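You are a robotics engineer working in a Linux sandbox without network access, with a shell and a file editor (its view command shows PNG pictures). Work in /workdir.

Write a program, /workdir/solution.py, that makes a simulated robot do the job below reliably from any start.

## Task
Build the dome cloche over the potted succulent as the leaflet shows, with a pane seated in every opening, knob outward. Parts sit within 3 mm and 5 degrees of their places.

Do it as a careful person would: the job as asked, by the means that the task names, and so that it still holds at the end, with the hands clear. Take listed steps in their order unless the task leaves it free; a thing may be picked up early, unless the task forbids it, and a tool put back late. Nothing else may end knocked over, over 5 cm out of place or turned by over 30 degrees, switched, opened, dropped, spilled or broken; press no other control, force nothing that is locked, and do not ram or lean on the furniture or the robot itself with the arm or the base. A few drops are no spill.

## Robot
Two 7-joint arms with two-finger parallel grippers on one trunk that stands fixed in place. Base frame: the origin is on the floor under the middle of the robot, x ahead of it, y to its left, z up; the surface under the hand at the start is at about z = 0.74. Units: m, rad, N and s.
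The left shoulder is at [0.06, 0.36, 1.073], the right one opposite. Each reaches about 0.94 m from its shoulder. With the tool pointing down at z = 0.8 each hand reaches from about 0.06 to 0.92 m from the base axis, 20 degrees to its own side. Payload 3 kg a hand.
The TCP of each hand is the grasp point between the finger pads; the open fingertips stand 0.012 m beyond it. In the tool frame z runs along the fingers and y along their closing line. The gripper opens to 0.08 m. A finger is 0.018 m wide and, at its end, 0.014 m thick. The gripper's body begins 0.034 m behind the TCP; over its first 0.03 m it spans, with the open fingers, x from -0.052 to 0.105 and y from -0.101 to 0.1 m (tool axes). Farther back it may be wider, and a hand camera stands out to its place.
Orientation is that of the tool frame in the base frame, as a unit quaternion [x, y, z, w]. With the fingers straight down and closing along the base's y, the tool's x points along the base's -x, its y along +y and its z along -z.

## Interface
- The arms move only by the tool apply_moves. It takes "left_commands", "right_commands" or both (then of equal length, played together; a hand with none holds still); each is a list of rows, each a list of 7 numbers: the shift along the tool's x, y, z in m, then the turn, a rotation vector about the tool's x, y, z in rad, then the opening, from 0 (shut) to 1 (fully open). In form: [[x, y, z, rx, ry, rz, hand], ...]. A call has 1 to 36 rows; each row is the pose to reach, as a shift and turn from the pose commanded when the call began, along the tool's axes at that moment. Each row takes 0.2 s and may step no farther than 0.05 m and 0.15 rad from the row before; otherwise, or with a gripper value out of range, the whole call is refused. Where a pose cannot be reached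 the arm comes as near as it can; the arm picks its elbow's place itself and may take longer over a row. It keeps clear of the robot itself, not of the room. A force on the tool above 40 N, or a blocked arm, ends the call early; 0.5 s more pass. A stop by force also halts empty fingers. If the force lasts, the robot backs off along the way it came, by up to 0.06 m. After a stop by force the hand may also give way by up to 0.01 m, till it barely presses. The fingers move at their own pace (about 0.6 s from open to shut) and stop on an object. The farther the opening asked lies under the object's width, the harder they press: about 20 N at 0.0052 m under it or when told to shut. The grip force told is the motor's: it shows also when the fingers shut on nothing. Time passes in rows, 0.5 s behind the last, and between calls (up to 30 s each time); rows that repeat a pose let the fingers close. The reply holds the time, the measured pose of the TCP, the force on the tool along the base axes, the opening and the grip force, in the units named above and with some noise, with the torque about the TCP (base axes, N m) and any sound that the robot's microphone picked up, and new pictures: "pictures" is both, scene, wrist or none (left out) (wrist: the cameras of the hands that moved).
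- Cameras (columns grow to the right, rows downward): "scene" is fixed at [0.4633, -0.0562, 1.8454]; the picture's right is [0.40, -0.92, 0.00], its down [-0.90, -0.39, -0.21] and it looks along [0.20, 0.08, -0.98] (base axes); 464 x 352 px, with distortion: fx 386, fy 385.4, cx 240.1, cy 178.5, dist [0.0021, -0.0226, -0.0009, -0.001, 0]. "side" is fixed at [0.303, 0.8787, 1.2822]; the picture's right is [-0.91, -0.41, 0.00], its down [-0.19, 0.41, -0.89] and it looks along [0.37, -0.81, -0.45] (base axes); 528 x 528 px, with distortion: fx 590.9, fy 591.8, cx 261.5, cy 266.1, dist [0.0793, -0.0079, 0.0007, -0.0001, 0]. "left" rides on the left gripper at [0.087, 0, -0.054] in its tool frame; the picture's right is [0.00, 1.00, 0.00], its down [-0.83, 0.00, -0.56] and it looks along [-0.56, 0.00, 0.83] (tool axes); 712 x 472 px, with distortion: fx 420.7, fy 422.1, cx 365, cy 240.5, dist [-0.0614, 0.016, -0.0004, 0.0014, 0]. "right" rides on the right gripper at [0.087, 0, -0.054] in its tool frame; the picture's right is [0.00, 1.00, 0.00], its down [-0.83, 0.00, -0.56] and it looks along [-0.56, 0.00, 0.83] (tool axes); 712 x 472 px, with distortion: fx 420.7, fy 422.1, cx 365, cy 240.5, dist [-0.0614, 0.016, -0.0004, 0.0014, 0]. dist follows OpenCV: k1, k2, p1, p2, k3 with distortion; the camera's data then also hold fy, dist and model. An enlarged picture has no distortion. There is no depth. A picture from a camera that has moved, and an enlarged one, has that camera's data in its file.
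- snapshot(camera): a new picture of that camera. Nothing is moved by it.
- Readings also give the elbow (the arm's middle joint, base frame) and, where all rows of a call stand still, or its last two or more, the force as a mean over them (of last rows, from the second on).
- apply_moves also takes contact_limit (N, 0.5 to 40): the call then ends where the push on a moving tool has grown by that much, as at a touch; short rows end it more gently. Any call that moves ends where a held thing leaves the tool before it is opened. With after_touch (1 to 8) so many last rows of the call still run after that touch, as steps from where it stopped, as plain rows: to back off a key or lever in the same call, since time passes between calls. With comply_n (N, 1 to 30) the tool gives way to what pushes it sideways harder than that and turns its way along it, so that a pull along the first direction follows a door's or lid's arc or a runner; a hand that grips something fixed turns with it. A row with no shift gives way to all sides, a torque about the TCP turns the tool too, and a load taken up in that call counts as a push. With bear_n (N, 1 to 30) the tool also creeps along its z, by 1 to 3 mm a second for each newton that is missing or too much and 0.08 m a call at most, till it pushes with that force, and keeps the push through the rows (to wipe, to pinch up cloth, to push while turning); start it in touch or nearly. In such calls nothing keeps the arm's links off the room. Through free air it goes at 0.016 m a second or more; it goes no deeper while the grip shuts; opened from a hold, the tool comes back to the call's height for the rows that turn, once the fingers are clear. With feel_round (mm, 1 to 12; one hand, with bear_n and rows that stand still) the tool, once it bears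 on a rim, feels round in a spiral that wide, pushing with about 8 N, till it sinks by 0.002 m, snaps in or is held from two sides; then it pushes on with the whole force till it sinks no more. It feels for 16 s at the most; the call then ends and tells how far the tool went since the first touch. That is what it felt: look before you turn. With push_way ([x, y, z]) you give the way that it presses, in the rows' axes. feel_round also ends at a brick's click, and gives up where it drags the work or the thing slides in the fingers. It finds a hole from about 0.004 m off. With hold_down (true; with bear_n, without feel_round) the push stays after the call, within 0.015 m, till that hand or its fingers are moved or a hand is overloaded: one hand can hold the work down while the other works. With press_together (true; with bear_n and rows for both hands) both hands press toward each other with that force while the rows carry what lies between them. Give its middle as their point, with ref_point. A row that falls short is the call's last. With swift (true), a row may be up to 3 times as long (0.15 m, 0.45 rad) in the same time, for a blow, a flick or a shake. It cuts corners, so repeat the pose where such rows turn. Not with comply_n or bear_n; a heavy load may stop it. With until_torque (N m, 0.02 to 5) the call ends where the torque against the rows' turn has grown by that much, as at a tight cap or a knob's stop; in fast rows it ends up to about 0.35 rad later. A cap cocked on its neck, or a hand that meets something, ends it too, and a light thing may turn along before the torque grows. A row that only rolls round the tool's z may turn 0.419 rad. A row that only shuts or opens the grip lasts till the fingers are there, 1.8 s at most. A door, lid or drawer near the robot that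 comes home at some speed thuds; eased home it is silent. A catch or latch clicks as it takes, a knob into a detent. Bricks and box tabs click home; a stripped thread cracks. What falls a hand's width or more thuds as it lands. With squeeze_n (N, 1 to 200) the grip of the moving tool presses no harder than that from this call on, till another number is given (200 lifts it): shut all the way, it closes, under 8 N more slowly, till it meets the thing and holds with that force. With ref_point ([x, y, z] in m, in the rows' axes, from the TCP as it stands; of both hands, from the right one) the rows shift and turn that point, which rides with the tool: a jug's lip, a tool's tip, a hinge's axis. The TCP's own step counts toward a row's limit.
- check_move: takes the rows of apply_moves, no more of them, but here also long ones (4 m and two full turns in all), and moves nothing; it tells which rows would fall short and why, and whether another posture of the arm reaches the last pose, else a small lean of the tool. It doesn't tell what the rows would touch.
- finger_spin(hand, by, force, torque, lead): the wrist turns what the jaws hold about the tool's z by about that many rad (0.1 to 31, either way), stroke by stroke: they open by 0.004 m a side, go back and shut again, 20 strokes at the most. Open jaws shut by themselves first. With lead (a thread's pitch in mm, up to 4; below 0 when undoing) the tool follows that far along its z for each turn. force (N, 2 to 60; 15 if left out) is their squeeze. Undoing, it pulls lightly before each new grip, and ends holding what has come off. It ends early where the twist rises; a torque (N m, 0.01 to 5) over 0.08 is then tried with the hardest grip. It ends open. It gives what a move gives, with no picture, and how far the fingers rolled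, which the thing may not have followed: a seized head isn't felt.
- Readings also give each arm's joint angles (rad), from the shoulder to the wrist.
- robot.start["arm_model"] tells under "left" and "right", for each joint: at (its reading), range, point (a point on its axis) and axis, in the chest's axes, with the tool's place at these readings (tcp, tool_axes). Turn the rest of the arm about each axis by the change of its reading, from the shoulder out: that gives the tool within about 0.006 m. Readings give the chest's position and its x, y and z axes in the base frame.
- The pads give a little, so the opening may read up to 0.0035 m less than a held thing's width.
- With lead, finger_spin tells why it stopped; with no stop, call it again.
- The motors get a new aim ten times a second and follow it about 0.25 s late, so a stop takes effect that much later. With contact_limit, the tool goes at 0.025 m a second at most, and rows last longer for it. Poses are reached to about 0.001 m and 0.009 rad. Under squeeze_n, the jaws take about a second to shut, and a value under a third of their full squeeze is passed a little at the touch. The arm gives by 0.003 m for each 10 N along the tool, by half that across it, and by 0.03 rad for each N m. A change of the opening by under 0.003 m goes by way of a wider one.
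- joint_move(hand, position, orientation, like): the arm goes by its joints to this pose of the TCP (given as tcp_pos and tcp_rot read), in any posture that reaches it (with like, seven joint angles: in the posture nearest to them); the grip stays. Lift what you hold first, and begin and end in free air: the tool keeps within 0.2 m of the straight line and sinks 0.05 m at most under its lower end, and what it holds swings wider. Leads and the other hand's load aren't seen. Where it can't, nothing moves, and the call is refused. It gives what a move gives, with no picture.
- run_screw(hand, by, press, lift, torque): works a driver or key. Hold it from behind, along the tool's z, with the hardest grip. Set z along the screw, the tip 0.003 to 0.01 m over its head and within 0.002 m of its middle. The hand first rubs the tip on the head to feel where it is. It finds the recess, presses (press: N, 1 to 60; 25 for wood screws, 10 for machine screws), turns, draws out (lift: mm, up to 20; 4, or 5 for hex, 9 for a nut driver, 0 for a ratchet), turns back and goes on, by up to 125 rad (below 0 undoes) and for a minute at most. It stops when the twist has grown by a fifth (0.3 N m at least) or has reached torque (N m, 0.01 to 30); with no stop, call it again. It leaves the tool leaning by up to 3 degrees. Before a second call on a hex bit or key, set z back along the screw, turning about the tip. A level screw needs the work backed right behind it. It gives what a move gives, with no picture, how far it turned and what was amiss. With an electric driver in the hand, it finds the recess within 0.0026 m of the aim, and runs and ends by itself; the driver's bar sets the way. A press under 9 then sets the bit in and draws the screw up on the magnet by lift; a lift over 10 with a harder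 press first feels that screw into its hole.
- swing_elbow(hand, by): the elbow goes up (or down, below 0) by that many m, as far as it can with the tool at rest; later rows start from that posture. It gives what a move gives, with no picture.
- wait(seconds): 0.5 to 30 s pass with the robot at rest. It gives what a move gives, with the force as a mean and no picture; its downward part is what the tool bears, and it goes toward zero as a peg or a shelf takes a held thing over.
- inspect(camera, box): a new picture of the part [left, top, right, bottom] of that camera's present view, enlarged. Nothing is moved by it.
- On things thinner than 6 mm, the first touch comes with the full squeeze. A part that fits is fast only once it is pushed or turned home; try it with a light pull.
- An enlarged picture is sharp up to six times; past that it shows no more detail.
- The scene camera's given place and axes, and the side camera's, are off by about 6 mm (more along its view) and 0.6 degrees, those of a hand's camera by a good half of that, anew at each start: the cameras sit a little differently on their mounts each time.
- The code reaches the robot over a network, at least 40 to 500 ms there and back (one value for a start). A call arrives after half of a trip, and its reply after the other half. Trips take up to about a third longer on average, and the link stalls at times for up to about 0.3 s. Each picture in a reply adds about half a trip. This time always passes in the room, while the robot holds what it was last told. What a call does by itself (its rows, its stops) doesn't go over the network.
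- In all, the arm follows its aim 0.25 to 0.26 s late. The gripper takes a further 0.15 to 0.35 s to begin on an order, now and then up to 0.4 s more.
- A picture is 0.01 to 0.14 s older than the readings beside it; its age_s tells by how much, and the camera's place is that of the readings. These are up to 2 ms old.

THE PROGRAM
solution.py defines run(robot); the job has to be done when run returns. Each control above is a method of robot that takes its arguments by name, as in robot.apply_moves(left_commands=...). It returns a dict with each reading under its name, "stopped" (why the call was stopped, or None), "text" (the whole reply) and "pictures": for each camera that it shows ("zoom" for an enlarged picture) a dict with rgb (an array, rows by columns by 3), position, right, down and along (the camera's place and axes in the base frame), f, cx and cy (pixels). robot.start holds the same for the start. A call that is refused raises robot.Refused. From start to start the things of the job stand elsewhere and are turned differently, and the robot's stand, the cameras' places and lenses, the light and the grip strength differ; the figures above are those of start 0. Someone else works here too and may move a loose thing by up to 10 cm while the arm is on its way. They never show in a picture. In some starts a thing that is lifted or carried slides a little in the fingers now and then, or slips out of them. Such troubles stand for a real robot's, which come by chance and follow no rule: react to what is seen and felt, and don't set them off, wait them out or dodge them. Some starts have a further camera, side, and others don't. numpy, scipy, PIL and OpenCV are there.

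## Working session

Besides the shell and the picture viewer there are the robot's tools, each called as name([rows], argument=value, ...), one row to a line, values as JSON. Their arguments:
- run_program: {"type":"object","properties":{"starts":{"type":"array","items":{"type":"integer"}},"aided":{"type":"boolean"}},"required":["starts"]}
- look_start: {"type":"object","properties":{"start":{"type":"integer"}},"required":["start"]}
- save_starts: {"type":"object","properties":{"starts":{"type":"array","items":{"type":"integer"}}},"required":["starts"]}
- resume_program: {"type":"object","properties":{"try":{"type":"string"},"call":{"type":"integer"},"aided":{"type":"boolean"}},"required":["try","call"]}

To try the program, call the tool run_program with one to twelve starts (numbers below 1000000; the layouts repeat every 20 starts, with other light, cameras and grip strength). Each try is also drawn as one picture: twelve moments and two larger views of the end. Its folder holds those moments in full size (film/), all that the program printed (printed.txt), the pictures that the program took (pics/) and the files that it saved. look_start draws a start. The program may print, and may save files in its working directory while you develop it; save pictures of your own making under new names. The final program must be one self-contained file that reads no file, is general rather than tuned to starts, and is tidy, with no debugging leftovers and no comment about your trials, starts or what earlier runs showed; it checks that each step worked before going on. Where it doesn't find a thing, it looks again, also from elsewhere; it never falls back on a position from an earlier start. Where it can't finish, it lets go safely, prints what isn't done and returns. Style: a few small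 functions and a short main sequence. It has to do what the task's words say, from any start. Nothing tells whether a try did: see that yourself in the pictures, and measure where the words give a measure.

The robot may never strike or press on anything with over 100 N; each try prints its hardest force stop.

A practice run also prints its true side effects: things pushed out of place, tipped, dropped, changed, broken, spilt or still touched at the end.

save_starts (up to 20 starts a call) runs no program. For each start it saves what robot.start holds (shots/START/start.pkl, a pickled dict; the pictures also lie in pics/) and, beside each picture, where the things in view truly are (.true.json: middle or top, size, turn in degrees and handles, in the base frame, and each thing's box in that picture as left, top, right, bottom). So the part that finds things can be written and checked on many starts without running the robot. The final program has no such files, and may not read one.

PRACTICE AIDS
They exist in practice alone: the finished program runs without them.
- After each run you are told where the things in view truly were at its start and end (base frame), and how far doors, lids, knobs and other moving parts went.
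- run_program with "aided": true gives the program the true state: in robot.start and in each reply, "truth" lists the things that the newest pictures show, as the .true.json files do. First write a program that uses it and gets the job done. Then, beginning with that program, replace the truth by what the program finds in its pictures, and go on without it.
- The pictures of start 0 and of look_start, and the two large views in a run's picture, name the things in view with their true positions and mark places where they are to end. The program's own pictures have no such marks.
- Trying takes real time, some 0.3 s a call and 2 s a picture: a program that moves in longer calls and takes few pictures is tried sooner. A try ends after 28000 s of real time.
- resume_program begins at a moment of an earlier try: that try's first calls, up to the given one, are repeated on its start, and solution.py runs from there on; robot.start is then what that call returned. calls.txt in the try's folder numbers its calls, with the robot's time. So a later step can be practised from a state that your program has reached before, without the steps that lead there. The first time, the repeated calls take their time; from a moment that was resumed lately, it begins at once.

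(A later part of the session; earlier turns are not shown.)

```bash
cd /workdir && ls && cat build.sh dev_tail.py runstat.py
```

```text
build.sh
crop.py
dev_tail.py
fitframe.py
fitrest.py
framefit.pkl
kin.py
lib0.py
lib12.py
meas.py
montage.py
old
ov.py
p1_model.py
p2_vision.py
p3_motion.py
p4_job.py
panefit.pkl
pics
reloc.py
runs
runstat.py
shots
solution.py
start0
t_col.py
t_cut.py
t_hough.py
t_loc.py
t_mask.py
t_pot.py
t_pot2.py
t_spot.py
t_vote.py
v
cat p1_model.py p2_vision.py p3_motion.py p4_job.py > solution.py
[ "$1" = dev ] && cat dev_tail.py >> solution.py
python3 -c "import solution"


# ======== development logging
import pickle, time, sys, traceback
np.set_printoptions(precision=1, suppress=True, linewidth=200)
_fit, _locate, _play, _run, _n, _read = fit, locate, Hand.play, run, [0], Hand.read
_truth = [None]
def _p(T): return "%s y%.1f t%.1f" % (T[:3, 3] / MM, yaw_of(T) / DEG, tilt_of(T) / DEG)
def _who(k=2, n=3):
    f, names = sys._getframe(k), []
    while f and len(names) < n:
        if not f.f_code.co_name.startswith(('<', '_')): names.append(f.f_code.co_name)
        f = f.f_back
    return '<'.join(names)
def _rec(views, things, **kw):
    return dict(views=[dict(v.__dict__, image=cv2.imencode('.jpg', np.uint8(np.clip(v.image, 0, 255)), [1, 97])[1], hidden=cv2.imencode('.png', v.hidden)[1]) for v in views],
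                things=[(t.shape.name, t.pose, t.pivot, list(_job[0].glazed) if _job else []) for t in things], truth=_truth[0], **kw)
def _save(rec, things):
    _n[0] += 1; rec['after'] = [t.pose for t in things]; rec['score'] = [t.score for t in things]; pickle.dump(rec, open('fit%03d.pkl' % _n[0], 'wb'))
def fit(views, things, freedom, spans, calibrate=False):
    if not calibrate: return _fit(views, things, freedom, spans)
    rec = _rec(views, things); out = _fit(views, things, freedom, spans, True); _save(rec, things)
    m = between(views[0].given, views[0].pose); print("  MOUNT", _n[0], m[:3, 3] / MM, turn_of(m) * 1000, _p(things[0].pose), [round(float(t.score), 2) for t in things])
    return out
def locate(view, thing, freedom=LYING, turns=(0,), least=0.5):
    b = thing.pose; rec = _rec([view], [thing], freedom=freedom, turns=list(turns), who=_who()); ok = _locate(view, thing, freedom, turns, least); _save(rec, [thing])
    d = between(b @ thing.pivot, thing.pose @ thing.pivot)
    if not (ok and 'find' in _who(2, 1) and thing.shape in PANE.values() and thing.score > .9): print("  LOC %d %s %s s%.2f %s moved %s %s (%s)" % (_n[0], thing.shape.name[:4], 'ok' if ok else 'NO', thing.score, _p(thing.pose), d[:3, 3] / MM, turn_of(d) / DEG, _who(2, 2)))
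    return ok
def _logged_read(self, reply):
    _truth[0] = reply.get('truth') or _truth[0]
    _read(self, reply)
Hand.read = _logged_read
def _logged(self, poses, **options):
    try:
        return _play(self, poses, **options)
    finally:
        r, n = self.reply, self.name; d = between(poses[-1], self.pose)
        extra = [l for l in r['text'].split('\n') if l and not l.startswith(('left_', 'right_', 't:', 'chest', 'left joints', 'right joints'))]
        print("t%.0f %s %s n%d %s e%s op%.1f/%.0f F%s M%.2f q%s %s" % (r['t'], n[0], _who(), len(poses), _p(self.pose @ DOWN), d[:3, 3] / MM, self.opening / MM, r[n + '_gripper_force'],
              np.array(r[n + '_force']), np.linalg.norm(r[n + '_moment']), np.array(r[n + '_joint angles']), ' | '.join(extra).replace('the force on the tool changed by as much as was asked', 'TOUCH').split('; the commanded')[0][:300]))
Hand.play = _logged
_job, _init, _measure = [], Job.__init__, Job.measure
def _logged_init(self, robot): _job[:] = [self]; _init(self, robot)
Job.__init__ = _logged_init
def _logged_measure(self, hand, *a, **k):
    goal = _measure(self, hand, *a, **k); e = between(goal, hand.load.pose); print("  ERR", e[:3, 3] / MM, turn_of(e) / DEG); return goal
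Job.measure = _logged_measure
def run(robot):
    try: _run(robot)
    except Exception: traceback.print_exc(file=sys.stdout)
    print("END" + " ." * 1500)
"""stat.py run[.start] ...: troubles, slides, low scores"""
import sys,glob,re,numpy as np,collections
for a in sys.argv[1:]:
  for d in sorted(glob.glob('runs/%03d_start%s'%(int(a.split('.')[0]),(a.split('.')+['*'])[1])),key=lambda d:int(d.split('start')[1])):
    L=open(d+'/printed.txt').read().split('\n'); t='0'; out=[]; sc=collections.defaultdict(list); presses=0; errs=[]
    for i,l in enumerate(L):
        m=re.match(r't(\d+) ',l)
        if m:
            t=m[1]; presses+=' press<insert' in l
            if 'left the tool' in l or 'out of reach' in l or ('stopped' in l and 'TOUCH' not in l): out.append('  '+l[:60]+' ... '+l.split('] ')[-1][:150])
        if l.startswith(('Trouble','Not done','Traceback')) or 'Error' in l: out.append('  t%s %s'%(t,l))
        m=re.match(r'  LOC (\d+) (\S+) +(ok|NO) s(\S+) .* moved \[(.*?)\] \[(.*?)\] \((.*)\)',l)
        if m:
            mv,ro=(np.array(m[k].split(),float) for k in (5,6))
            if m[3]=='ok': sc[m[2]+':'+m[7].split('<')[0]].append(float(m[4]))
            elif not m[7].startswith('find<'): out.append('  t%s NO %s %s s%s %s'%(t,m[1],m[2],m[4],m[7]))
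            if m[7].startswith('measure') and (np.linalg.norm(mv)>2.5 or np.linalg.norm(ro)>3): out.append('  t%s slid? %s %s %s %s'%(t,m[1],m[2],mv,ro))
    print(d[5:],'t',t,'BUILT' if 'The cloche is built.' in L else 'FAILED','presses',presses,'| min:',' '.join('%s %.2f'%(k,min(v)) for k,v in sc.items() if min(v)<.68)); print('\n'.join(out[:int(__import__('os').environ.get('N',14))]))
```

```bash
cd /workdir && cat p1_model.py p2_vision.py
```

```text
"""Build the dome cloche over the potted succulent.

The leaflet's order is: deck, pot, frame, five lower five-sided panes, five
six-sided panes, top pane. The far side of the dome is out of reach, so the left
hand turns the deck by a strut of the frame to bring each opening round to the
right hand, and ends with the deck turned as it was found. Things are located
by fitting their edges in the pictures of the hand cameras.
"""
import itertools

import cv2
import numpy as np
from scipy.ndimage import gaussian_filter1d
from scipy.spatial.transform import Rotation

MM, DEG = 1e-3, np.pi / 180
FIFTH = 72 * DEG


class Trouble(Exception):
    """A step did not work; the message says what was amiss."""


# ---------------------------------------------------------------- geometry

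def unit(v):
    return v / np.linalg.norm(v, axis=-1, keepdims=True)


def wrap(angle, period=2 * np.pi):
    return (angle + period / 2) % period - period / 2


def pose(place=(0, 0, 0), turn=(0, 0, 0)):
    """4 x 4 pose from a place and a rotation vector."""
    T = np.eye(4)
    T[:3, :3], T[:3, 3] = cv2.Rodrigues(np.array(turn, float))[0], place
    return T


def yawed(angle, place=(0, 0, 0)):
    return pose(place, (0, 0, angle))


def pitched(angle):
    return pose(turn=(0, angle, 0))


def raised(height):
    return pose((0, 0, height))


def apply(T, points):
    return points @ T[:3, :3].T + T[:3, 3]


def between(A, B):
    """Pose B as seen from pose A."""
    return np.linalg.inv(A) @ B


def turn_of(T):
    return Rotation.from_matrix(T[:3, :3]).as_rotvec()


def yaw_of(T):
    return np.arctan2(T[1, 0] - T[0, 1], T[0, 0] + T[1, 1])


def tilt_of(T):
    return np.arccos(np.clip(T[2, 2], -1, 1))


def level(T, z):
    """T set upright on the level z."""
    return yawed(yaw_of(T), (T[0, 3], T[1, 3], z))


def nearest_turn(T, sides, guide):
    """The pose among the symmetric turns of T that is turned most like the guide."""
    period = 2 * np.pi / sides
    return T @ yawed(period * np.round(yaw_of(between(T, guide)) / period))


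def distance(A, B):
    return np.linalg.norm(A[:3, 3] - B[:3, 3])


def ring(count, radius, z):
    """Regular polygon whose first side faces +x."""
    a = (np.arange(count) + 0.5) * 2 * np.pi / count
    return np.c_[radius * np.cos(a), radius * np.sin(a), np.full(count, z)]


def inset(polygon, inward, depth):
    """A flat polygon with its sides moved inward and its plane moved down."""
    sides = unit(np.roll(polygon, -1, 0) - polygon)
    normal = unit(np.cross(sides[0], sides[1]))
    m = np.cross(normal, sides)
    before = np.roll(m, 1, 0)
    return polygon + inward * (m + before) / (1 + (m * before).sum(1))[:, None] - depth * normal


def sides_of(polygon):
    return np.stack([polygon, np.roll(polygon, -1, 0)], 1)


def box(xs, ys, zs):
    return np.array(list(itertools.product(xs, ys, zs))) * MM


# ---------------------------------------------------------------- the parts

TABLE_Z, BOARD, RIM, GRAVEL = 0.74, 8 * MM, 14 * MM, 22 * MM
LEVELS = TABLE_Z + np.array([0, BOARD, RIM, GRAVEL])
STRUT = 46 * MM                          # the frame is the cap of a truncated icosahedron
MIDDLE = raised(16 * MM - 0.42533 * STRUT)
LEDGE = 4.9 * MM
PROFILE = np.array([(0, 0), (2, 0), (3.55, 2.15), (3.55, 4.9), (8.55, 4.9), (8.55, 8), (2.5, 8)]) * MM
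FACE_DISTANCE = {5: 2.32744 * STRUT, 6: 2.26728 * STRUT}
APOTHEM = {5: 27.35 * MM, 6: 35.5 * MM}
CUT = 2.2 * MM
KNOB_TOP, KNOB_WIDTH, STRUT_WIDTH = 19 * MM, 13.3 * MM, 11.8 * MM


def face(sides, azimuth, slope):
    return MIDDLE @ yawed(azimuth) @ pitched(slope) @ raised(FACE_DISTANCE[sides])


def seat(index):
    """Where a pane sits in an opening, as a pose in the frame."""
    return FACES[index][1] @ raised(-LEDGE)


def face_outline(sides, place):
    return apply(place, ring(sides, STRUT / 2 / np.sin(np.pi / sides), 0))


# Openings as (number of sides, pose in the frame): lower ring, upper ring, top.
FACES = ([(5, face(5, k * FIFTH, 63.435 * DEG)) for k in range(5)]
         + [(6, face(6, (k + 0.5) * FIFTH, 37.377 * DEG)) for k in range(5)]
         + [(5, face(5, FIFTH / 2, 0))])
TOP = 10
FOOT = np.concatenate([face_outline(*f)[[4, 0]] for f in FACES[:5]]) * [1, 1, 0]


class Shape:
    """What a part looks like: the corners of its convex outline, and either the mix of red, green and
    blue that is higher inside that outline than around it, or its edges and the quads that hide them."""

    def __init__(self, name, sides, corners, mix=None, edges=None, quads=None):
        self.name, self.sides, self.corners = name, sides, corners
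        self.mix, self.edges, self.quads = mix, edges, quads


def frame_shape(glazed=()):
    """The frame, with panes in the given openings."""
    strips = [(FOOT, FOOT + [0, 0, 16 * MM])]
    edges, corners, quads = [sides_of(FOOT)], [FOOT], []
    for index, opening in enumerate(FACES):
        profile = np.r_[PROFILE[:2], [[4.3 * MM, 1.9 * MM], [26 * MM, 1.9 * MM]]] if index in glazed else PROFILE
        rings = [inset(face_outline(*opening), *step) for step in profile]
        strips += zip(rings, rings[1:])
        edges += [sides_of(r) for r in rings[:-1]]
        corners.append(rings[0])
    for k in range(5):
        left, right = face_outline(*FACES[k]), face_outline(*FACES[(k + 1) % 5])
        quads.append([[left[1], left[0], right[4], right[3]]])
    quads += [np.concatenate([sides_of(a), sides_of(b)[:, ::-1]], 1) for a, b in strips]
    return Shape("frame", 5, np.concatenate(corners), None, np.concatenate(edges), np.concatenate(quads))


def pane_shape(name, sides, mix):
    """A pane: a thin polygon with its corners cut off."""
    rims = [sides_of(ring(sides, APOTHEM[sides] / np.cos(np.pi / sides), z * MM)) for z in (0.5, 2.6)]
    ends = np.concatenate(rims)
    return Shape(name, sides, (ends + CUT * unit(ends[:, ::-1] - ends)).reshape(-1, 3), mix)


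PANE = {5: pane_shape("five-sided pane", 5, (0, -1, 1)), 6: pane_shape("six-sided pane", 6, (-1, 0, 0.95))}
FRAME = frame_shape()
DECK = Shape("deck", 5, inset(FOOT, 12.2 * MM, -GRAVEL), (-1, 1.5, 0))
POT = Shape("pot", 24, np.concatenate([ring(24, r * MM, z * MM) for r, z in ((20, 1), (23.45, 21), (23.45, 34))]),
            (1, -1.6, 0.6))


# ---------------------------------------------------------------- seeing

# How far a pose may be from its guess: along, then about, the x, y and z of the thing's pivot.
LYING = np.array([12 * MM, 12 * MM, 0.02 * MM, 1e-4, 1e-4, 5 * DEG])
ROUGH = LYING + [0, 0, 4 * MM, 0, 0, 0]
NEARLY = np.array([3 * MM, 3 * MM, 1 * MM, 0.3 * DEG, 0.3 * DEG, 1.5 * DEG])
LOOSE = np.array([4 * MM, 4 * MM, 4 * MM, 5 * DEG, 5 * DEG, 5 * DEG])
HELD = np.array([5 * MM, 2 * MM, 5 * MM, 3 * DEG, 6 * DEG, 4 * DEG])
SLID = HELD * [1, 1, 0.2, 1e-3, 1e-3, 1e-3]
MOUNT = np.array([3 * MM, 3 * MM, 3 * MM, 0.2 * DEG, 0.2 * DEG, 0.05 * DEG])
TRIALS = np.r_[np.zeros((1, 6)), np.random.default_rng(0).uniform(-1, 1, (5000, 6))]


class Thing:
    """A part with its pose, and the share of its expected edges that the last fit found.
    Its pivot, a pose in its own axes, is where a hand holds it."""

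    def __init__(self, shape, place):
        self.shape, self.pose, self.pivot, self.score = shape, place, np.eye(4), 0.0

    def outline(self):
        return apply(self.pose, self.shape.corners)

    def shifted(self, step):
        return self.pose @ self.pivot @ pose(step[:3], step[3:]) @ np.linalg.inv(self.pivot)


class View:
    """A picture with its camera's pose, and a mask of what hides the things behind it."""

    def __init__(self, picture, mount=np.eye(4), gains=1.0):
        self.given = np.eye(4)
        self.given[:3] = np.array([picture[k] for k in ("right", "down", "along", "position")]).T
        self.pose = self.given @ mount
        self.image = np.float32(picture["rgb"] * gains)
        self.focal = np.array([picture["f"], picture.get("fy", picture["f"])])
        self.centre = np.array([picture["cx"], picture["cy"]]) - 0.5
        self.lens = picture.get("dist", [0] * 5)
        self.hidden = np.zeros(self.image.shape[:2], np.uint8)

    def project(self, points):
        q = (points - self.pose[:3, 3]) @ self.pose[:3, :3]
        depth = np.maximum(q[..., 2], 5 * MM)
        x, y = q[..., 0] / depth, q[..., 1] / depth
        k1, k2, p1, p2, k3 = self.lens
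        r = np.minimum(x * x + y * y, 1.5)
        gain = 1 + r * (k1 + r * (k2 + r * k3))
        x, y = x * gain + 2 * p1 * x * y + p2 * (r + 2 * x * x), y * gain + 2 * p2 * x * y + p1 * (r + 2 * y * y)
        return np.stack([x, y], -1) * self.focal + self.centre

    def sample(self, image, pixels, outside=0):
        at = pixels.reshape(len(pixels), -1, 2).astype(np.float32)
        values = cv2.remap(image, at, None, cv2.INTER_LINEAR, borderValue=outside)
        return values.reshape(pixels.shape[:-1] + image.shape[2:])

    def behind(self, *solids):
        """This view with the given convex solids, as point sets, masked out."""
        other = object.__new__(View)
        other.__dict__.update(self.__dict__, hidden=self.hidden.copy())
        for points in solids:
            hull = cv2.convexHull(np.int32(np.round(self.project(points))))
            cv2.fillConvexPoly(other.hidden, hull, 255)
            cv2.polylines(other.hidden, [hull], True, 255, 7)
        return other

    def shows(self, pixels):
        height, width = self.hidden.shape
        inside = (pixels > 4).all(-1) & (pixels < [width - 5, height - 5]).all(-1)
        return inside & (self.sample(self.hidden, pixels) == 0)


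def unblocked(eye, points, quads):
    """Which points no quadrilateral hides from the eye."""
    rays, corners = np.float32(points - eye), np.float32(quads - eye)
    normals = np.cross(corners[:, 2] - corners[:, 0], corners[:, 3] - corners[:, 1])
    side = np.stack([rays @ np.cross(corners[:, k - 1], corners[:, k]).T for k in range(4)])
    crossed = (side.min(0) >= 0) | (side.max(0) <= 0)
    share = (normals * corners[:, 0]).sum(1) / (rays @ normals.T + 1e-20)
    return ~(crossed & (share > 0) & (share < 0.997)).any(1)


def edge_pieces(view, thing):
    """Short pieces of the thing's edges that are in sight: rows of points, and the way across each."""
    eye, outlined = view.pose[:3, 3], thing.shape.edges is None
    if outlined:
        corners = thing.outline()
        edges = sides_of(corners[cv2.convexHull(np.float32(view.project(corners)), returnPoints=False)[:, 0]])
    else:
        edges = apply(thing.pose, thing.shape.edges)
    lengths = np.linalg.norm(edges[:, 1] - edges[:, 0], axis=1)
    counts = np.ceil(lengths / ((7 if outlined else 25) * MM)).astype(int) * (lengths > 3 * MM)
    index = np.repeat(np.arange(len(edges)), counts)
    rank = np.arange(len(index)) - np.repeat(np.cumsum(counts) - counts, counts)
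    along = 0.1 + 0.8 * (rank[:, None] + (np.arange(9) + 0.5) / 9) / counts[index, None]
    start, way = edges[index, 0], edges[index, 1] - edges[index, 0]
    points = start[:, None] + along[..., None] * way[:, None]
    across = unit(np.cross(way, start - eye))
    across *= np.where(((start - thing.outline().mean(0)) * across).sum(1) < 0, -1, 1)[:, None]
    keep = view.shows(view.project(points)).all(1) if len(points) else np.zeros(0, bool)
    if keep.any() and not outlined:
        ends = points[keep][:, [0, -1]].reshape(-1, 3)
        keep[keep] = unblocked(eye, ends, apply(thing.pose, thing.shape.quads)).reshape(-1, 2).all(1)
    return points[keep], across[keep]


def scan_across(view, shape, points, across, span):
    """Look across each piece, in half pixels up to span each way. Gives the size of a pixel there,
    the strength of the picture's edges, and how clear each of its peaks is, from 0 to 1."""
    pixels = view.project(points)
    step = view.project(points + 0.1 * MM * across[:, None]) - pixels
    size = 0.1 * MM / np.linalg.norm(step[:, 4], axis=1)
    reach = 2 * int(min(span / size.min(), 120)) + 10
    lines = pixels[:, :, None] + np.arange(-reach, reach + 1)[:, None] / 2 * unit(step)[:, :, None]
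    slope = 2 * gaussian_filter1d(view.sample(view.image, lines), 1.6, axis=2, order=1)
    if shape.mix is None:
        strength, scatter = (np.linalg.norm(s, axis=2) / 1.7 for s in (slope.mean(1), slope.std(1)))
    else:
        strength, scatter = np.maximum(-slope.mean(1) @ shape.mix, 0), (slope @ shape.mix).std(1)
    peak = (strength > np.roll(strength, 1, 1)) & (strength > np.roll(strength, -1, 1)) & view.shows(lines[:, 4])
    return size, strength, peak * strength ** 2 / (strength ** 2 + 2 * scatter ** 2 + 4)


def edge_rates(T, points, across):
    """How each edge moves across itself when pose T shifts along and turns about its own axes."""
    return np.c_[across @ T[:3, :3], np.cross(points - T[:3, 3], across) @ T[:3, :3]]


def vote(view, thing, start, freedom):
    """The pose near the start that puts most of the thing's edges on edges in the picture: (votes, pose)."""
    thing.pose = start
    points, across = edge_pieces(view, thing)
    if len(points) < 4:
        return 0.0, thing.pose
    rates = edge_rates(thing.pose @ thing.pivot, points[:, 4], across)
    size, _, clear = scan_across(view, thing.shape, points, across, np.max(np.abs(rates) @ freedom))
    table = np.float32(gaussian_filter1d(clear, 2, axis=1) - gaussian_filter1d(clear, 8, axis=1))
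    rates, middle = np.float32(2 * rates / size[:, None]), table.shape[1] // 2

    def votes(steps):
        columns = np.int32(rates @ np.float32(steps.reshape(-1, 6).T) + middle + 0.5)
        return np.take_along_axis(table, np.clip(columns, 0, 2 * middle), 1).mean(0).reshape(steps.shape[:-1])

    steps = freedom * np.r_[TRIALS, 0.3 * TRIALS[:1000]]
    best = steps[np.argsort(votes(steps))[-24:]]
    for share, trials in zip((0.3, 0.2, 0.1, 0.05), TRIALS[1:401].reshape(4, -1, 6)):
        steps = best[:, None] + share * freedom * np.r_[TRIALS[:1], trials]
        best = steps[np.arange(len(best)), votes(steps).argmax(1)]
    return votes(best).max(), thing.shifted(best[votes(best).argmax()])


def find_edges(view, thing, span):
    """For each piece of edge: its middle, the way across it, how far that way the picture
    shows it (NaN where it doesn't), and the size of a pixel there."""
    points, across = edge_pieces(view, thing)
    if not len(points):
        return np.zeros((0, 3)), across, np.zeros(0), np.zeros(0)
    size, strength, clear = scan_across(view, thing.shape, points, across, span)
    offsets = (np.arange(clear.shape[1]) - clear.shape[1] // 2) / 2
    away = np.abs(offsets) / np.maximum(span / size, 2.0)[:, None]
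    merit = np.where((clear > 0) & (away <= 1), strength * (1 - 0.5 * away ** 2), 0)
    best, rows = np.clip(merit.argmax(1), 1, len(offsets) - 2), np.arange(len(points))
    before, top, after = (strength[rows, best + k] for k in (-1, 0, 1))
    found = offsets[best] + 0.25 * (before - after) / np.minimum(before - 2 * top + after, -1e-6)
    return points[:, 4], across, np.where(merit[rows, best] > 1.5, found * size, np.nan), size


def robust_step(rates, offsets, noise, spread, strayed, span):
    """Least-squares step that ignores stray edges and stays near the guess."""
    step = np.zeros(len(spread))
    for scale in span * np.array([1, 0.6, 0.4, 0.25, 0.15, 0.1]):
        misfit = (offsets - rates @ step) / np.maximum(scale, 1.5 * noise)
        weighted = rates.T / (noise * (1 + misfit ** 2)) ** 2
        step = np.linalg.solve(weighted @ rates + np.diag(spread ** -2.0), weighted @ offsets - strayed / spread ** 2)
    return step


def fit(views, things, freedom, spans, calibrate=False):
    """Move the things' poses onto their edges in the views, searching the given mm each round.
    With calibrate, the camera's place on its mount is fitted too."""
    spread = [freedom * [1, 1, 1, 1, 1, 1e-3 if thing.shape is POT else 1] for thing in things]
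    spread = np.concatenate(spread + [MOUNT * (1 if calibrate else 1e-6)])
    strayed = np.zeros(len(spread))
    for span in np.array(spans) * MM:
        rows = []
        for view, (k, thing) in itertools.product(views, enumerate(things)):
            points, across, offsets, size = find_edges(view, thing, span)
            rates = np.zeros((len(points), len(spread)))
            rates[:, 6 * k:6 * k + 6] = edge_rates(thing.pose @ thing.pivot, points, across)
            rates[:, -6:] = -edge_rates(view.pose, points, across)
            rows.append((rates, offsets, 0.1 * MM + 0.4 * size, np.full(len(points), k)))
        rates, offsets, noise, owner = (np.concatenate(column) for column in zip(*rows))
        seen = ~np.isnan(offsets)
        step = robust_step(rates[seen], offsets[seen], noise[seen], spread, strayed, span)
        strayed += step
        good = np.abs(offsets - rates @ step) < 1.5 * noise
        for k, thing in enumerate(things):
            thing.pose = thing.shifted(step[6 * k:6 * k + 6])
            thing.score = good[owner == k].sum() / max((owner == k).sum(), 8)
        for view in views:
            view.pose = view.pose @ pose(step[-6:-3], step[-3:])


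def locate(view, thing, freedom=LYING, turns=(0,), least=0.5):
    """Find the thing near its pose, trying the given turns in degrees; where it isn't seen, leave the pose."""
    guess, results = thing.pose, []
    if thing.shape is POT:
        view = view.behind()
        view.hidden[colour_mask(view, "green") > 0] = 255
    starts = [guess @ yawed(turn * DEG) for turn in turns]
    if thing.shape.edges is None:
        for start, spans in itertools.product(starts, ((2, 1.5, 1, 0.8), (5, 3, 2, 1, 0.8), (12, 7, 4, 2, 1, 0.8))):
            thing.pose = start
            fit([view], [thing], freedom, spans)
            results.append((thing.score - 0.005 * spans[0], thing.pose))
    else:
        thing.pose = max((vote(view, thing, start, freedom) for start in starts), key=lambda result: result[0])[1]
        for share in (0.4, 0.8, 0.5):
            thing.pose = vote(view, thing, thing.pose, share * freedom)[1]
            fit([view], [thing], 0.2 * freedom, (1.2, 0.8))
            results.append((thing.score, thing.pose))
    thing.pose = max(results, key=lambda result: result[0])[1]
    fit([view], [thing], 0.2 * freedom, (1.2, 0.8))
    if thing.score < least:
        thing.pose = guess
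    return thing.score >= least


def table_grid(z, step):
    """Points over the part of the table that the hands can reach."""
    x, y = np.meshgrid(np.arange(0.5, 1.02, step), np.arange(-0.55, 0.65, step))
    return np.stack([x, y, np.full_like(x, z)], -1)


def white_balance(view):
    """Gains that give the table's wood its plain colour."""
    pixels = view.project(table_grid(TABLE_Z, 10 * MM)[:, 6:-7].reshape(-1, 3))
    colours = np.log(view.sample(view.image, pixels[view.shows(pixels)]) + 8)
    wood = colours[colours[:, 0] - colours[:, 2] > 0.35]
    return np.exp([0.265, 0, -0.295] - np.median(wood - wood[:, 1:2], 0))


def colour_mask(view, colour):
    """Which pixels are purple (5), blue (6), "green" or "grey". Panes may also glare white."""
    r, g, b = np.log(cv2.GaussianBlur(view.image, (0, 0), 1.0) + 8).transpose(2, 0, 1)
    glare = (b - r > -0.1) & (b > 5.25)
    masks = {5: (r - g > 0.1) & (b - g > 0.1) | glare,
             6: (b - r > 0.2) & (g - r > 0.1) & (b > g) & (b > 3.9) | glare,
             "green": (g - r > 0.22) & (g - b > 0.08),
             "grey": (np.abs(r - b) < 0.24) & (np.abs(r - g) < 0.2) & (b - g < 0.15) & (g > 4.0)}
    return np.float32(masks[colour] & (view.hidden == 0))


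def patches(view, colour, z):
    """Patches of a colour, laid on the level z and made convex: (area, their points as x + iy)."""
    grid = table_grid(z, MM)
    mask = np.uint8(view.sample(colour_mask(view, colour), view.project(grid)) > 0.5)
    mask = cv2.morphologyEx(mask, cv2.MORPH_OPEN, np.ones((3, 3), np.uint8))
    for contour in cv2.findContours(mask, cv2.RETR_EXTERNAL, cv2.CHAIN_APPROX_SIMPLE)[0]:
        if cv2.contourArea(contour) > 300:
            filled = cv2.fillConvexPoly(np.zeros_like(mask), cv2.convexHull(contour), 1) > 0
            yield filled.sum() * MM ** 2, grid[filled] @ [1, 1j, 0]


def spot_panes(view, z, sides):
    """Rough poses of the panes that lie on about the level z."""
    found = []
    for area, points in patches(view, sides, z + 2 * MM):
        if 0.6 < area / (sides * APOTHEM[sides] ** 2 * np.tan(np.pi / sides)) < 1.35:
            middle = points.mean()
            yaw = np.angle(-((points - middle) ** sides).sum()) / sides
            found.append(Thing(PANE[sides], yawed(yaw, (middle.real, middle.imag, z))))
    return found


def spot_pot(view, z):
    """Rough pose of the pot, from the largest patch of green."""
    area, points = max(patches(view, "green", z + 47 * MM), key=lambda p: p[0], default=(0, None))
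    return [Thing(POT, pose((points.mean().real, points.mean().imag, z)))] if area > 600 * MM ** 2 else []


def spot_grey(view, z, shape):
    """Rough pose of the deck's gravel or of the frame: where its grey pattern matches best."""
    if shape is DECK:
        grey = np.r_[ring(10, 45 * MM, GRAVEL), inset(shape.corners, 8 * MM, 0)]
        other = np.r_[ring(24, 114 * MM, RIM), sides_of(FOOT).mean(1) * 0.97 + [0, 0, RIM]]
    else:
        grey = np.concatenate([sides_of(inset(face_outline(*f), 0, 3 * MM)).mean(1) for f in FACES[:10]])
        other = np.r_[[place[:3, 3] for _, place in FACES[5:]] * 2, ring(24, 128 * MM, 20 * MM)]
    mask = cv2.GaussianBlur(colour_mask(view, "grey"), (0, 0), view.focal[0] * 2.5 * MM / (view.pose[2, 3] - z))
    mask[view.hidden > 0] = 0.5
    grid, best = table_grid(z, 6 * MM), (0.4, [])
    for yaw in np.arange(0, FIFTH, 6 * DEG):
        means = [view.sample(mask, view.project(grid[:, :, None] + apply(yawed(yaw), p)), 0.5).mean(2)
                 for p in (grey, other)]
        merit = means[0] - means[1]
        if merit.max() > best[0]:
            best = merit.max(), [Thing(shape, yawed(yaw, grid.reshape(-1, 3)[merit.argmax()]))]
    return best[1]


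def spot(view, shape, z):
    """Rough poses of the things of that shape that stand on about the level z."""
    if shape is POT:
        return spot_pot(view, z)
    return spot_grey(view, z, shape) if shape in (DECK, FRAME) else spot_panes(view, z, shape.sides)
```

```bash
cd /workdir && cat p3_motion.py
```

```text
# ---------------------------------------------------------------- moving

DOWN = np.diag([-1.0, 1, -1, 1])         # fingers down, camera toward the robot
CAMERA = pose((87 * MM, 0, -54 * MM)) @ pitched(-34.2 * DEG)
WIDE = 80 * MM
BODY = np.r_[box((-33, 0, 33), range(-102, 103, 17), (-34, -60, -90)),
             box((-52,), (-30, 0, 30), (-55, -90)),
             box((70, 105), (-18, 18), (-34, -70))]


def tool(yaw, tilt=0.0, place=(0, 0, 0)):
    """A tool pose, turned by yaw and then leant so that its camera rises."""
    return yawed(yaw, place) @ pitched(tilt) @ DOWN


def backed(T, way):
    return T @ raised(-way)


def clearance(points, dome):
    """Least gap between the points and the things on the table, the leaflet and the dome, if any."""
    gaps = [points[:, 2] - TABLE_Z - BOARD - KNOB_TOP, 0.94 + 0.35 * (points[:, 2] - TABLE_Z) - points[:, 0]]
    if dome is not None:
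        gaps.append(np.linalg.norm(points - (dome @ MIDDLE)[:3, 3], axis=1) - 0.122)
    return np.min(gaps)


class Hand:
    """One arm with its gripper, its camera and what it holds."""

    def __init__(self, robot, name):
        self.robot, self.name = robot, name
        self.side = 1 if name == "left" else -1
        self.shoulder = np.add(robot.start["chest position"], robot.start["arm_model"][name]["point"][0])
        self.mount, self.gains, self.asked = np.eye(4), None, WIDE
        self.load = self.origin = None
        self.read(robot.start)

    def read(self, reply):
        self.reply = reply
        self.pose = pose(reply[self.name + "_tcp_pos"], Rotation.from_quat(reply[self.name + "_tcp_rot"]).as_rotvec())
        self.opening = reply[self.name + "_opening"]
        if self.load:
            self.load.pose = self.pose @ np.linalg.inv(self.load.pivot)

    def wrist_yaw(self, T):
        """The tool's yaw, unwrapped about the middle of the wrist's range, and how far it is from that."""
        x, y = T[:2, 3] - self.shoulder[:2]
        middle = np.arctan2(y, x) - self.side * 45 * DEG
        off = wrap(yaw_of(T @ DOWN) - middle)
        return middle + off, abs(off)

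    def slack(self, T):
        """How far the arm is from being stretched at T; below 0 where T is out of reach."""
        to_shoulder = apply(np.linalg.inv(backed(T, 0.207)), self.shoulder)
        stretch = np.hypot(np.hypot(*to_shoulder[:2]) - 0.088, to_shoulder[2])
        return 0.714 - stretch if self.wrist_yaw(T)[1] < 154 * DEG else -1.0

    def gap(self, T, dome):
        """The clearance of the hand's body and of its fingertips or load at T."""
        tips = box((-9, 9), (-55, 55), (12,)) * [1, (self.asked + 30 * MM) / (110 * MM), 1]
        if self.load:
            tips = apply(np.linalg.inv(self.load.pivot), self.load.shape.corners)
        return clearance(apply(T, np.r_[BODY, tips]), dome)

    def line(self, A, B, step):
        """Poses from A to B; the wrist turns the way that stays within its range."""
        start, end = self.wrist_yaw(A)[0], self.wrist_yaw(B)[0]
        lean = yawed(-start) @ A
        swing = turn_of(between(lean, yawed(-end) @ B))
        count = int(max(distance(A, B) / step, (abs(end - start) + np.linalg.norm(swing)) / 0.135)) + 1
        poses = []
        for share in np.arange(1, count + 1) / count:
            T = yawed(start + share * (end - start)) @ lean @ pose(turn=share * swing)
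            T[:3, 3] = A[:3, 3] + share * (B[:3, 3] - A[:3, 3])
            poses.append(T)
        return poses

    def path(self, waypoints, step):
        return [T for A, B in zip([self.pose, *waypoints], waypoints) for T in self.line(A, B, step)]

    def play(self, poses, **options):
        """Run the poses as rows. Being stopped is trouble, unless a touch was expected."""
        for first in range(0, len(poses), 36):
            relative = [between(self.pose, T) for T in poses[first:first + 36]]
            rows = [[*map(float, T[:3, 3]), *map(float, turn_of(T)), self.asked / WIDE] for T in relative]
            last = first + 36 >= len(poses)
            self.read(self.robot.apply_moves(**{self.name + "_commands": rows}, **(options if last else {})))
            if self.load and self.opening < 4 * MM:
                name = self.load.shape.name
                self.unload()
                raise Trouble(f"the {name} slipped out of the fingers")
            if self.reply["stopped"] and "contact_limit" not in options:
                raise Trouble(f"the {self.name} hand was stopped: {self.reply['stopped']}")
            if not self.reply["stopped"] and distance(self.pose, poses[first + len(rows) - 1]) > 7 * MM:
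                raise Trouble(f"the {self.name} arm fell short")

    def move(self, *waypoints, opening=None, step=40 * MM, look=False):
        """Go through the waypoints; with look, return a view from the last."""
        self.asked = self.asked if opening is None else opening
        poses = self.path(waypoints, step)
        self.play(poses + poses[-1:] * (2 if look else 1), **({"pictures": "wrist"} if look else {}))
        return self.view(self.reply) if look else None

    def travel(self, goal, dome, **options):
        """Move to the goal by the lowest way that is clear."""
        needed = min(8 * MM, self.gap(self.pose, dome), self.gap(goal, dome)) - MM
        for height in np.arange(TABLE_Z, 1.0, 20 * MM):
            ways = [raised(height - T[2, 3]) @ T for T in (self.pose, goal) if T[2, 3] < height] + [goal]
            if all(self.gap(T, dome) > needed for T in self.path(ways, 20 * MM)):
                break
        return self.move(*ways, **options)

    def settle(self, goal):
        """Move to the goal and take out the arm's small error."""
        for _ in range(3):
            self.move(goal, step=20 * MM)
            if distance(self.pose, goal) < 0.7 * MM or np.linalg.norm(self.reply[self.name + "_force"]) > 4:
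                return

    def press(self, goal, force=3, **options):
        """Creep toward the goal until something pushes back with the force."""
        self.play(self.path([goal], max(1.2 * MM, distance(self.pose, goal) / 35)), contact_limit=force, **options)

    def grip(self, thing, width):
        """Close on the thing, which should be about that wide."""
        self.asked = 0
        self.play([self.pose] * 2)
        if abs(self.opening - width) > 3 * MM:
            raise Trouble(f"the fingers missed the {thing.shape.name}")
        self.load, self.origin, thing.pivot = thing, thing.pose, between(thing.pose, self.pose)

    def unload(self):
        if self.load:
            self.load.pivot, self.load = np.eye(4), None

    def release(self):
        """Open a little and draw back; return a view of what was let go."""
        self.unload()
        self.asked = min(self.opening + 10 * MM, WIDE)
        self.play([self.pose] * 2)
        return self.move(backed(self.pose, 20 * MM), backed(self.pose, 75 * MM), step=20 * MM, look=True)

    def put_back(self, dome):
        """Set the load down where it was picked up."""
        lift = raised(0.085 if self.load.shape is FRAME else 0.035)
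        self.move(self.holding(self.load.pose @ lift), step=10 * MM)
        self.travel(self.holding(self.origin @ lift), dome, step=30 * MM)
        self.move(self.holding(self.origin @ raised(14 * MM)), step=15 * MM)
        self.press(self.holding(self.origin @ raised(-2 * MM)))

    def holding(self, place):
        """The tool pose that has the load at the place."""
        return place @ self.load.pivot

    def fingers(self):
        """The two fingers, each as a tip and a shank."""
        gap = self.opening / 2 / MM
        parts = [box((-9, 9), (gap - 2, gap + 14), (-12, 10)),
                 np.r_[box((-11, 11), (gap, gap + 16), (-8,)), box((-12, 12), (gap + 1, gap + 28), (-40,))]]
        return [apply(self.pose, part * [1, sign, 1]) for part in parts for sign in (1, -1)]

    def view(self, reply):
        """The view in the reply, with the fingers masked out."""
        picture = reply["pictures"][self.name]
        if self.gains is None:
            self.gains = white_balance(View(picture))
        return View(picture, self.mount, self.gains).behind(*self.fingers())

    def outlook(self, point, yaw, tilt, away):
        """The tool pose nearest to the given one in which the camera looks at the point."""
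        for less in np.arange(0, 60, 5) * DEG:
            for lean in (tilt - less, tilt + less):
                T = tool(yaw, lean)
                T[:3, 3] = point - apply(T @ CAMERA, np.array([0, 0, away]))
                if self.slack(T) > 10 * MM:
                    return T
        raise Trouble(f"the {self.name} hand cannot get a view of {np.round(point, 2)}")
```

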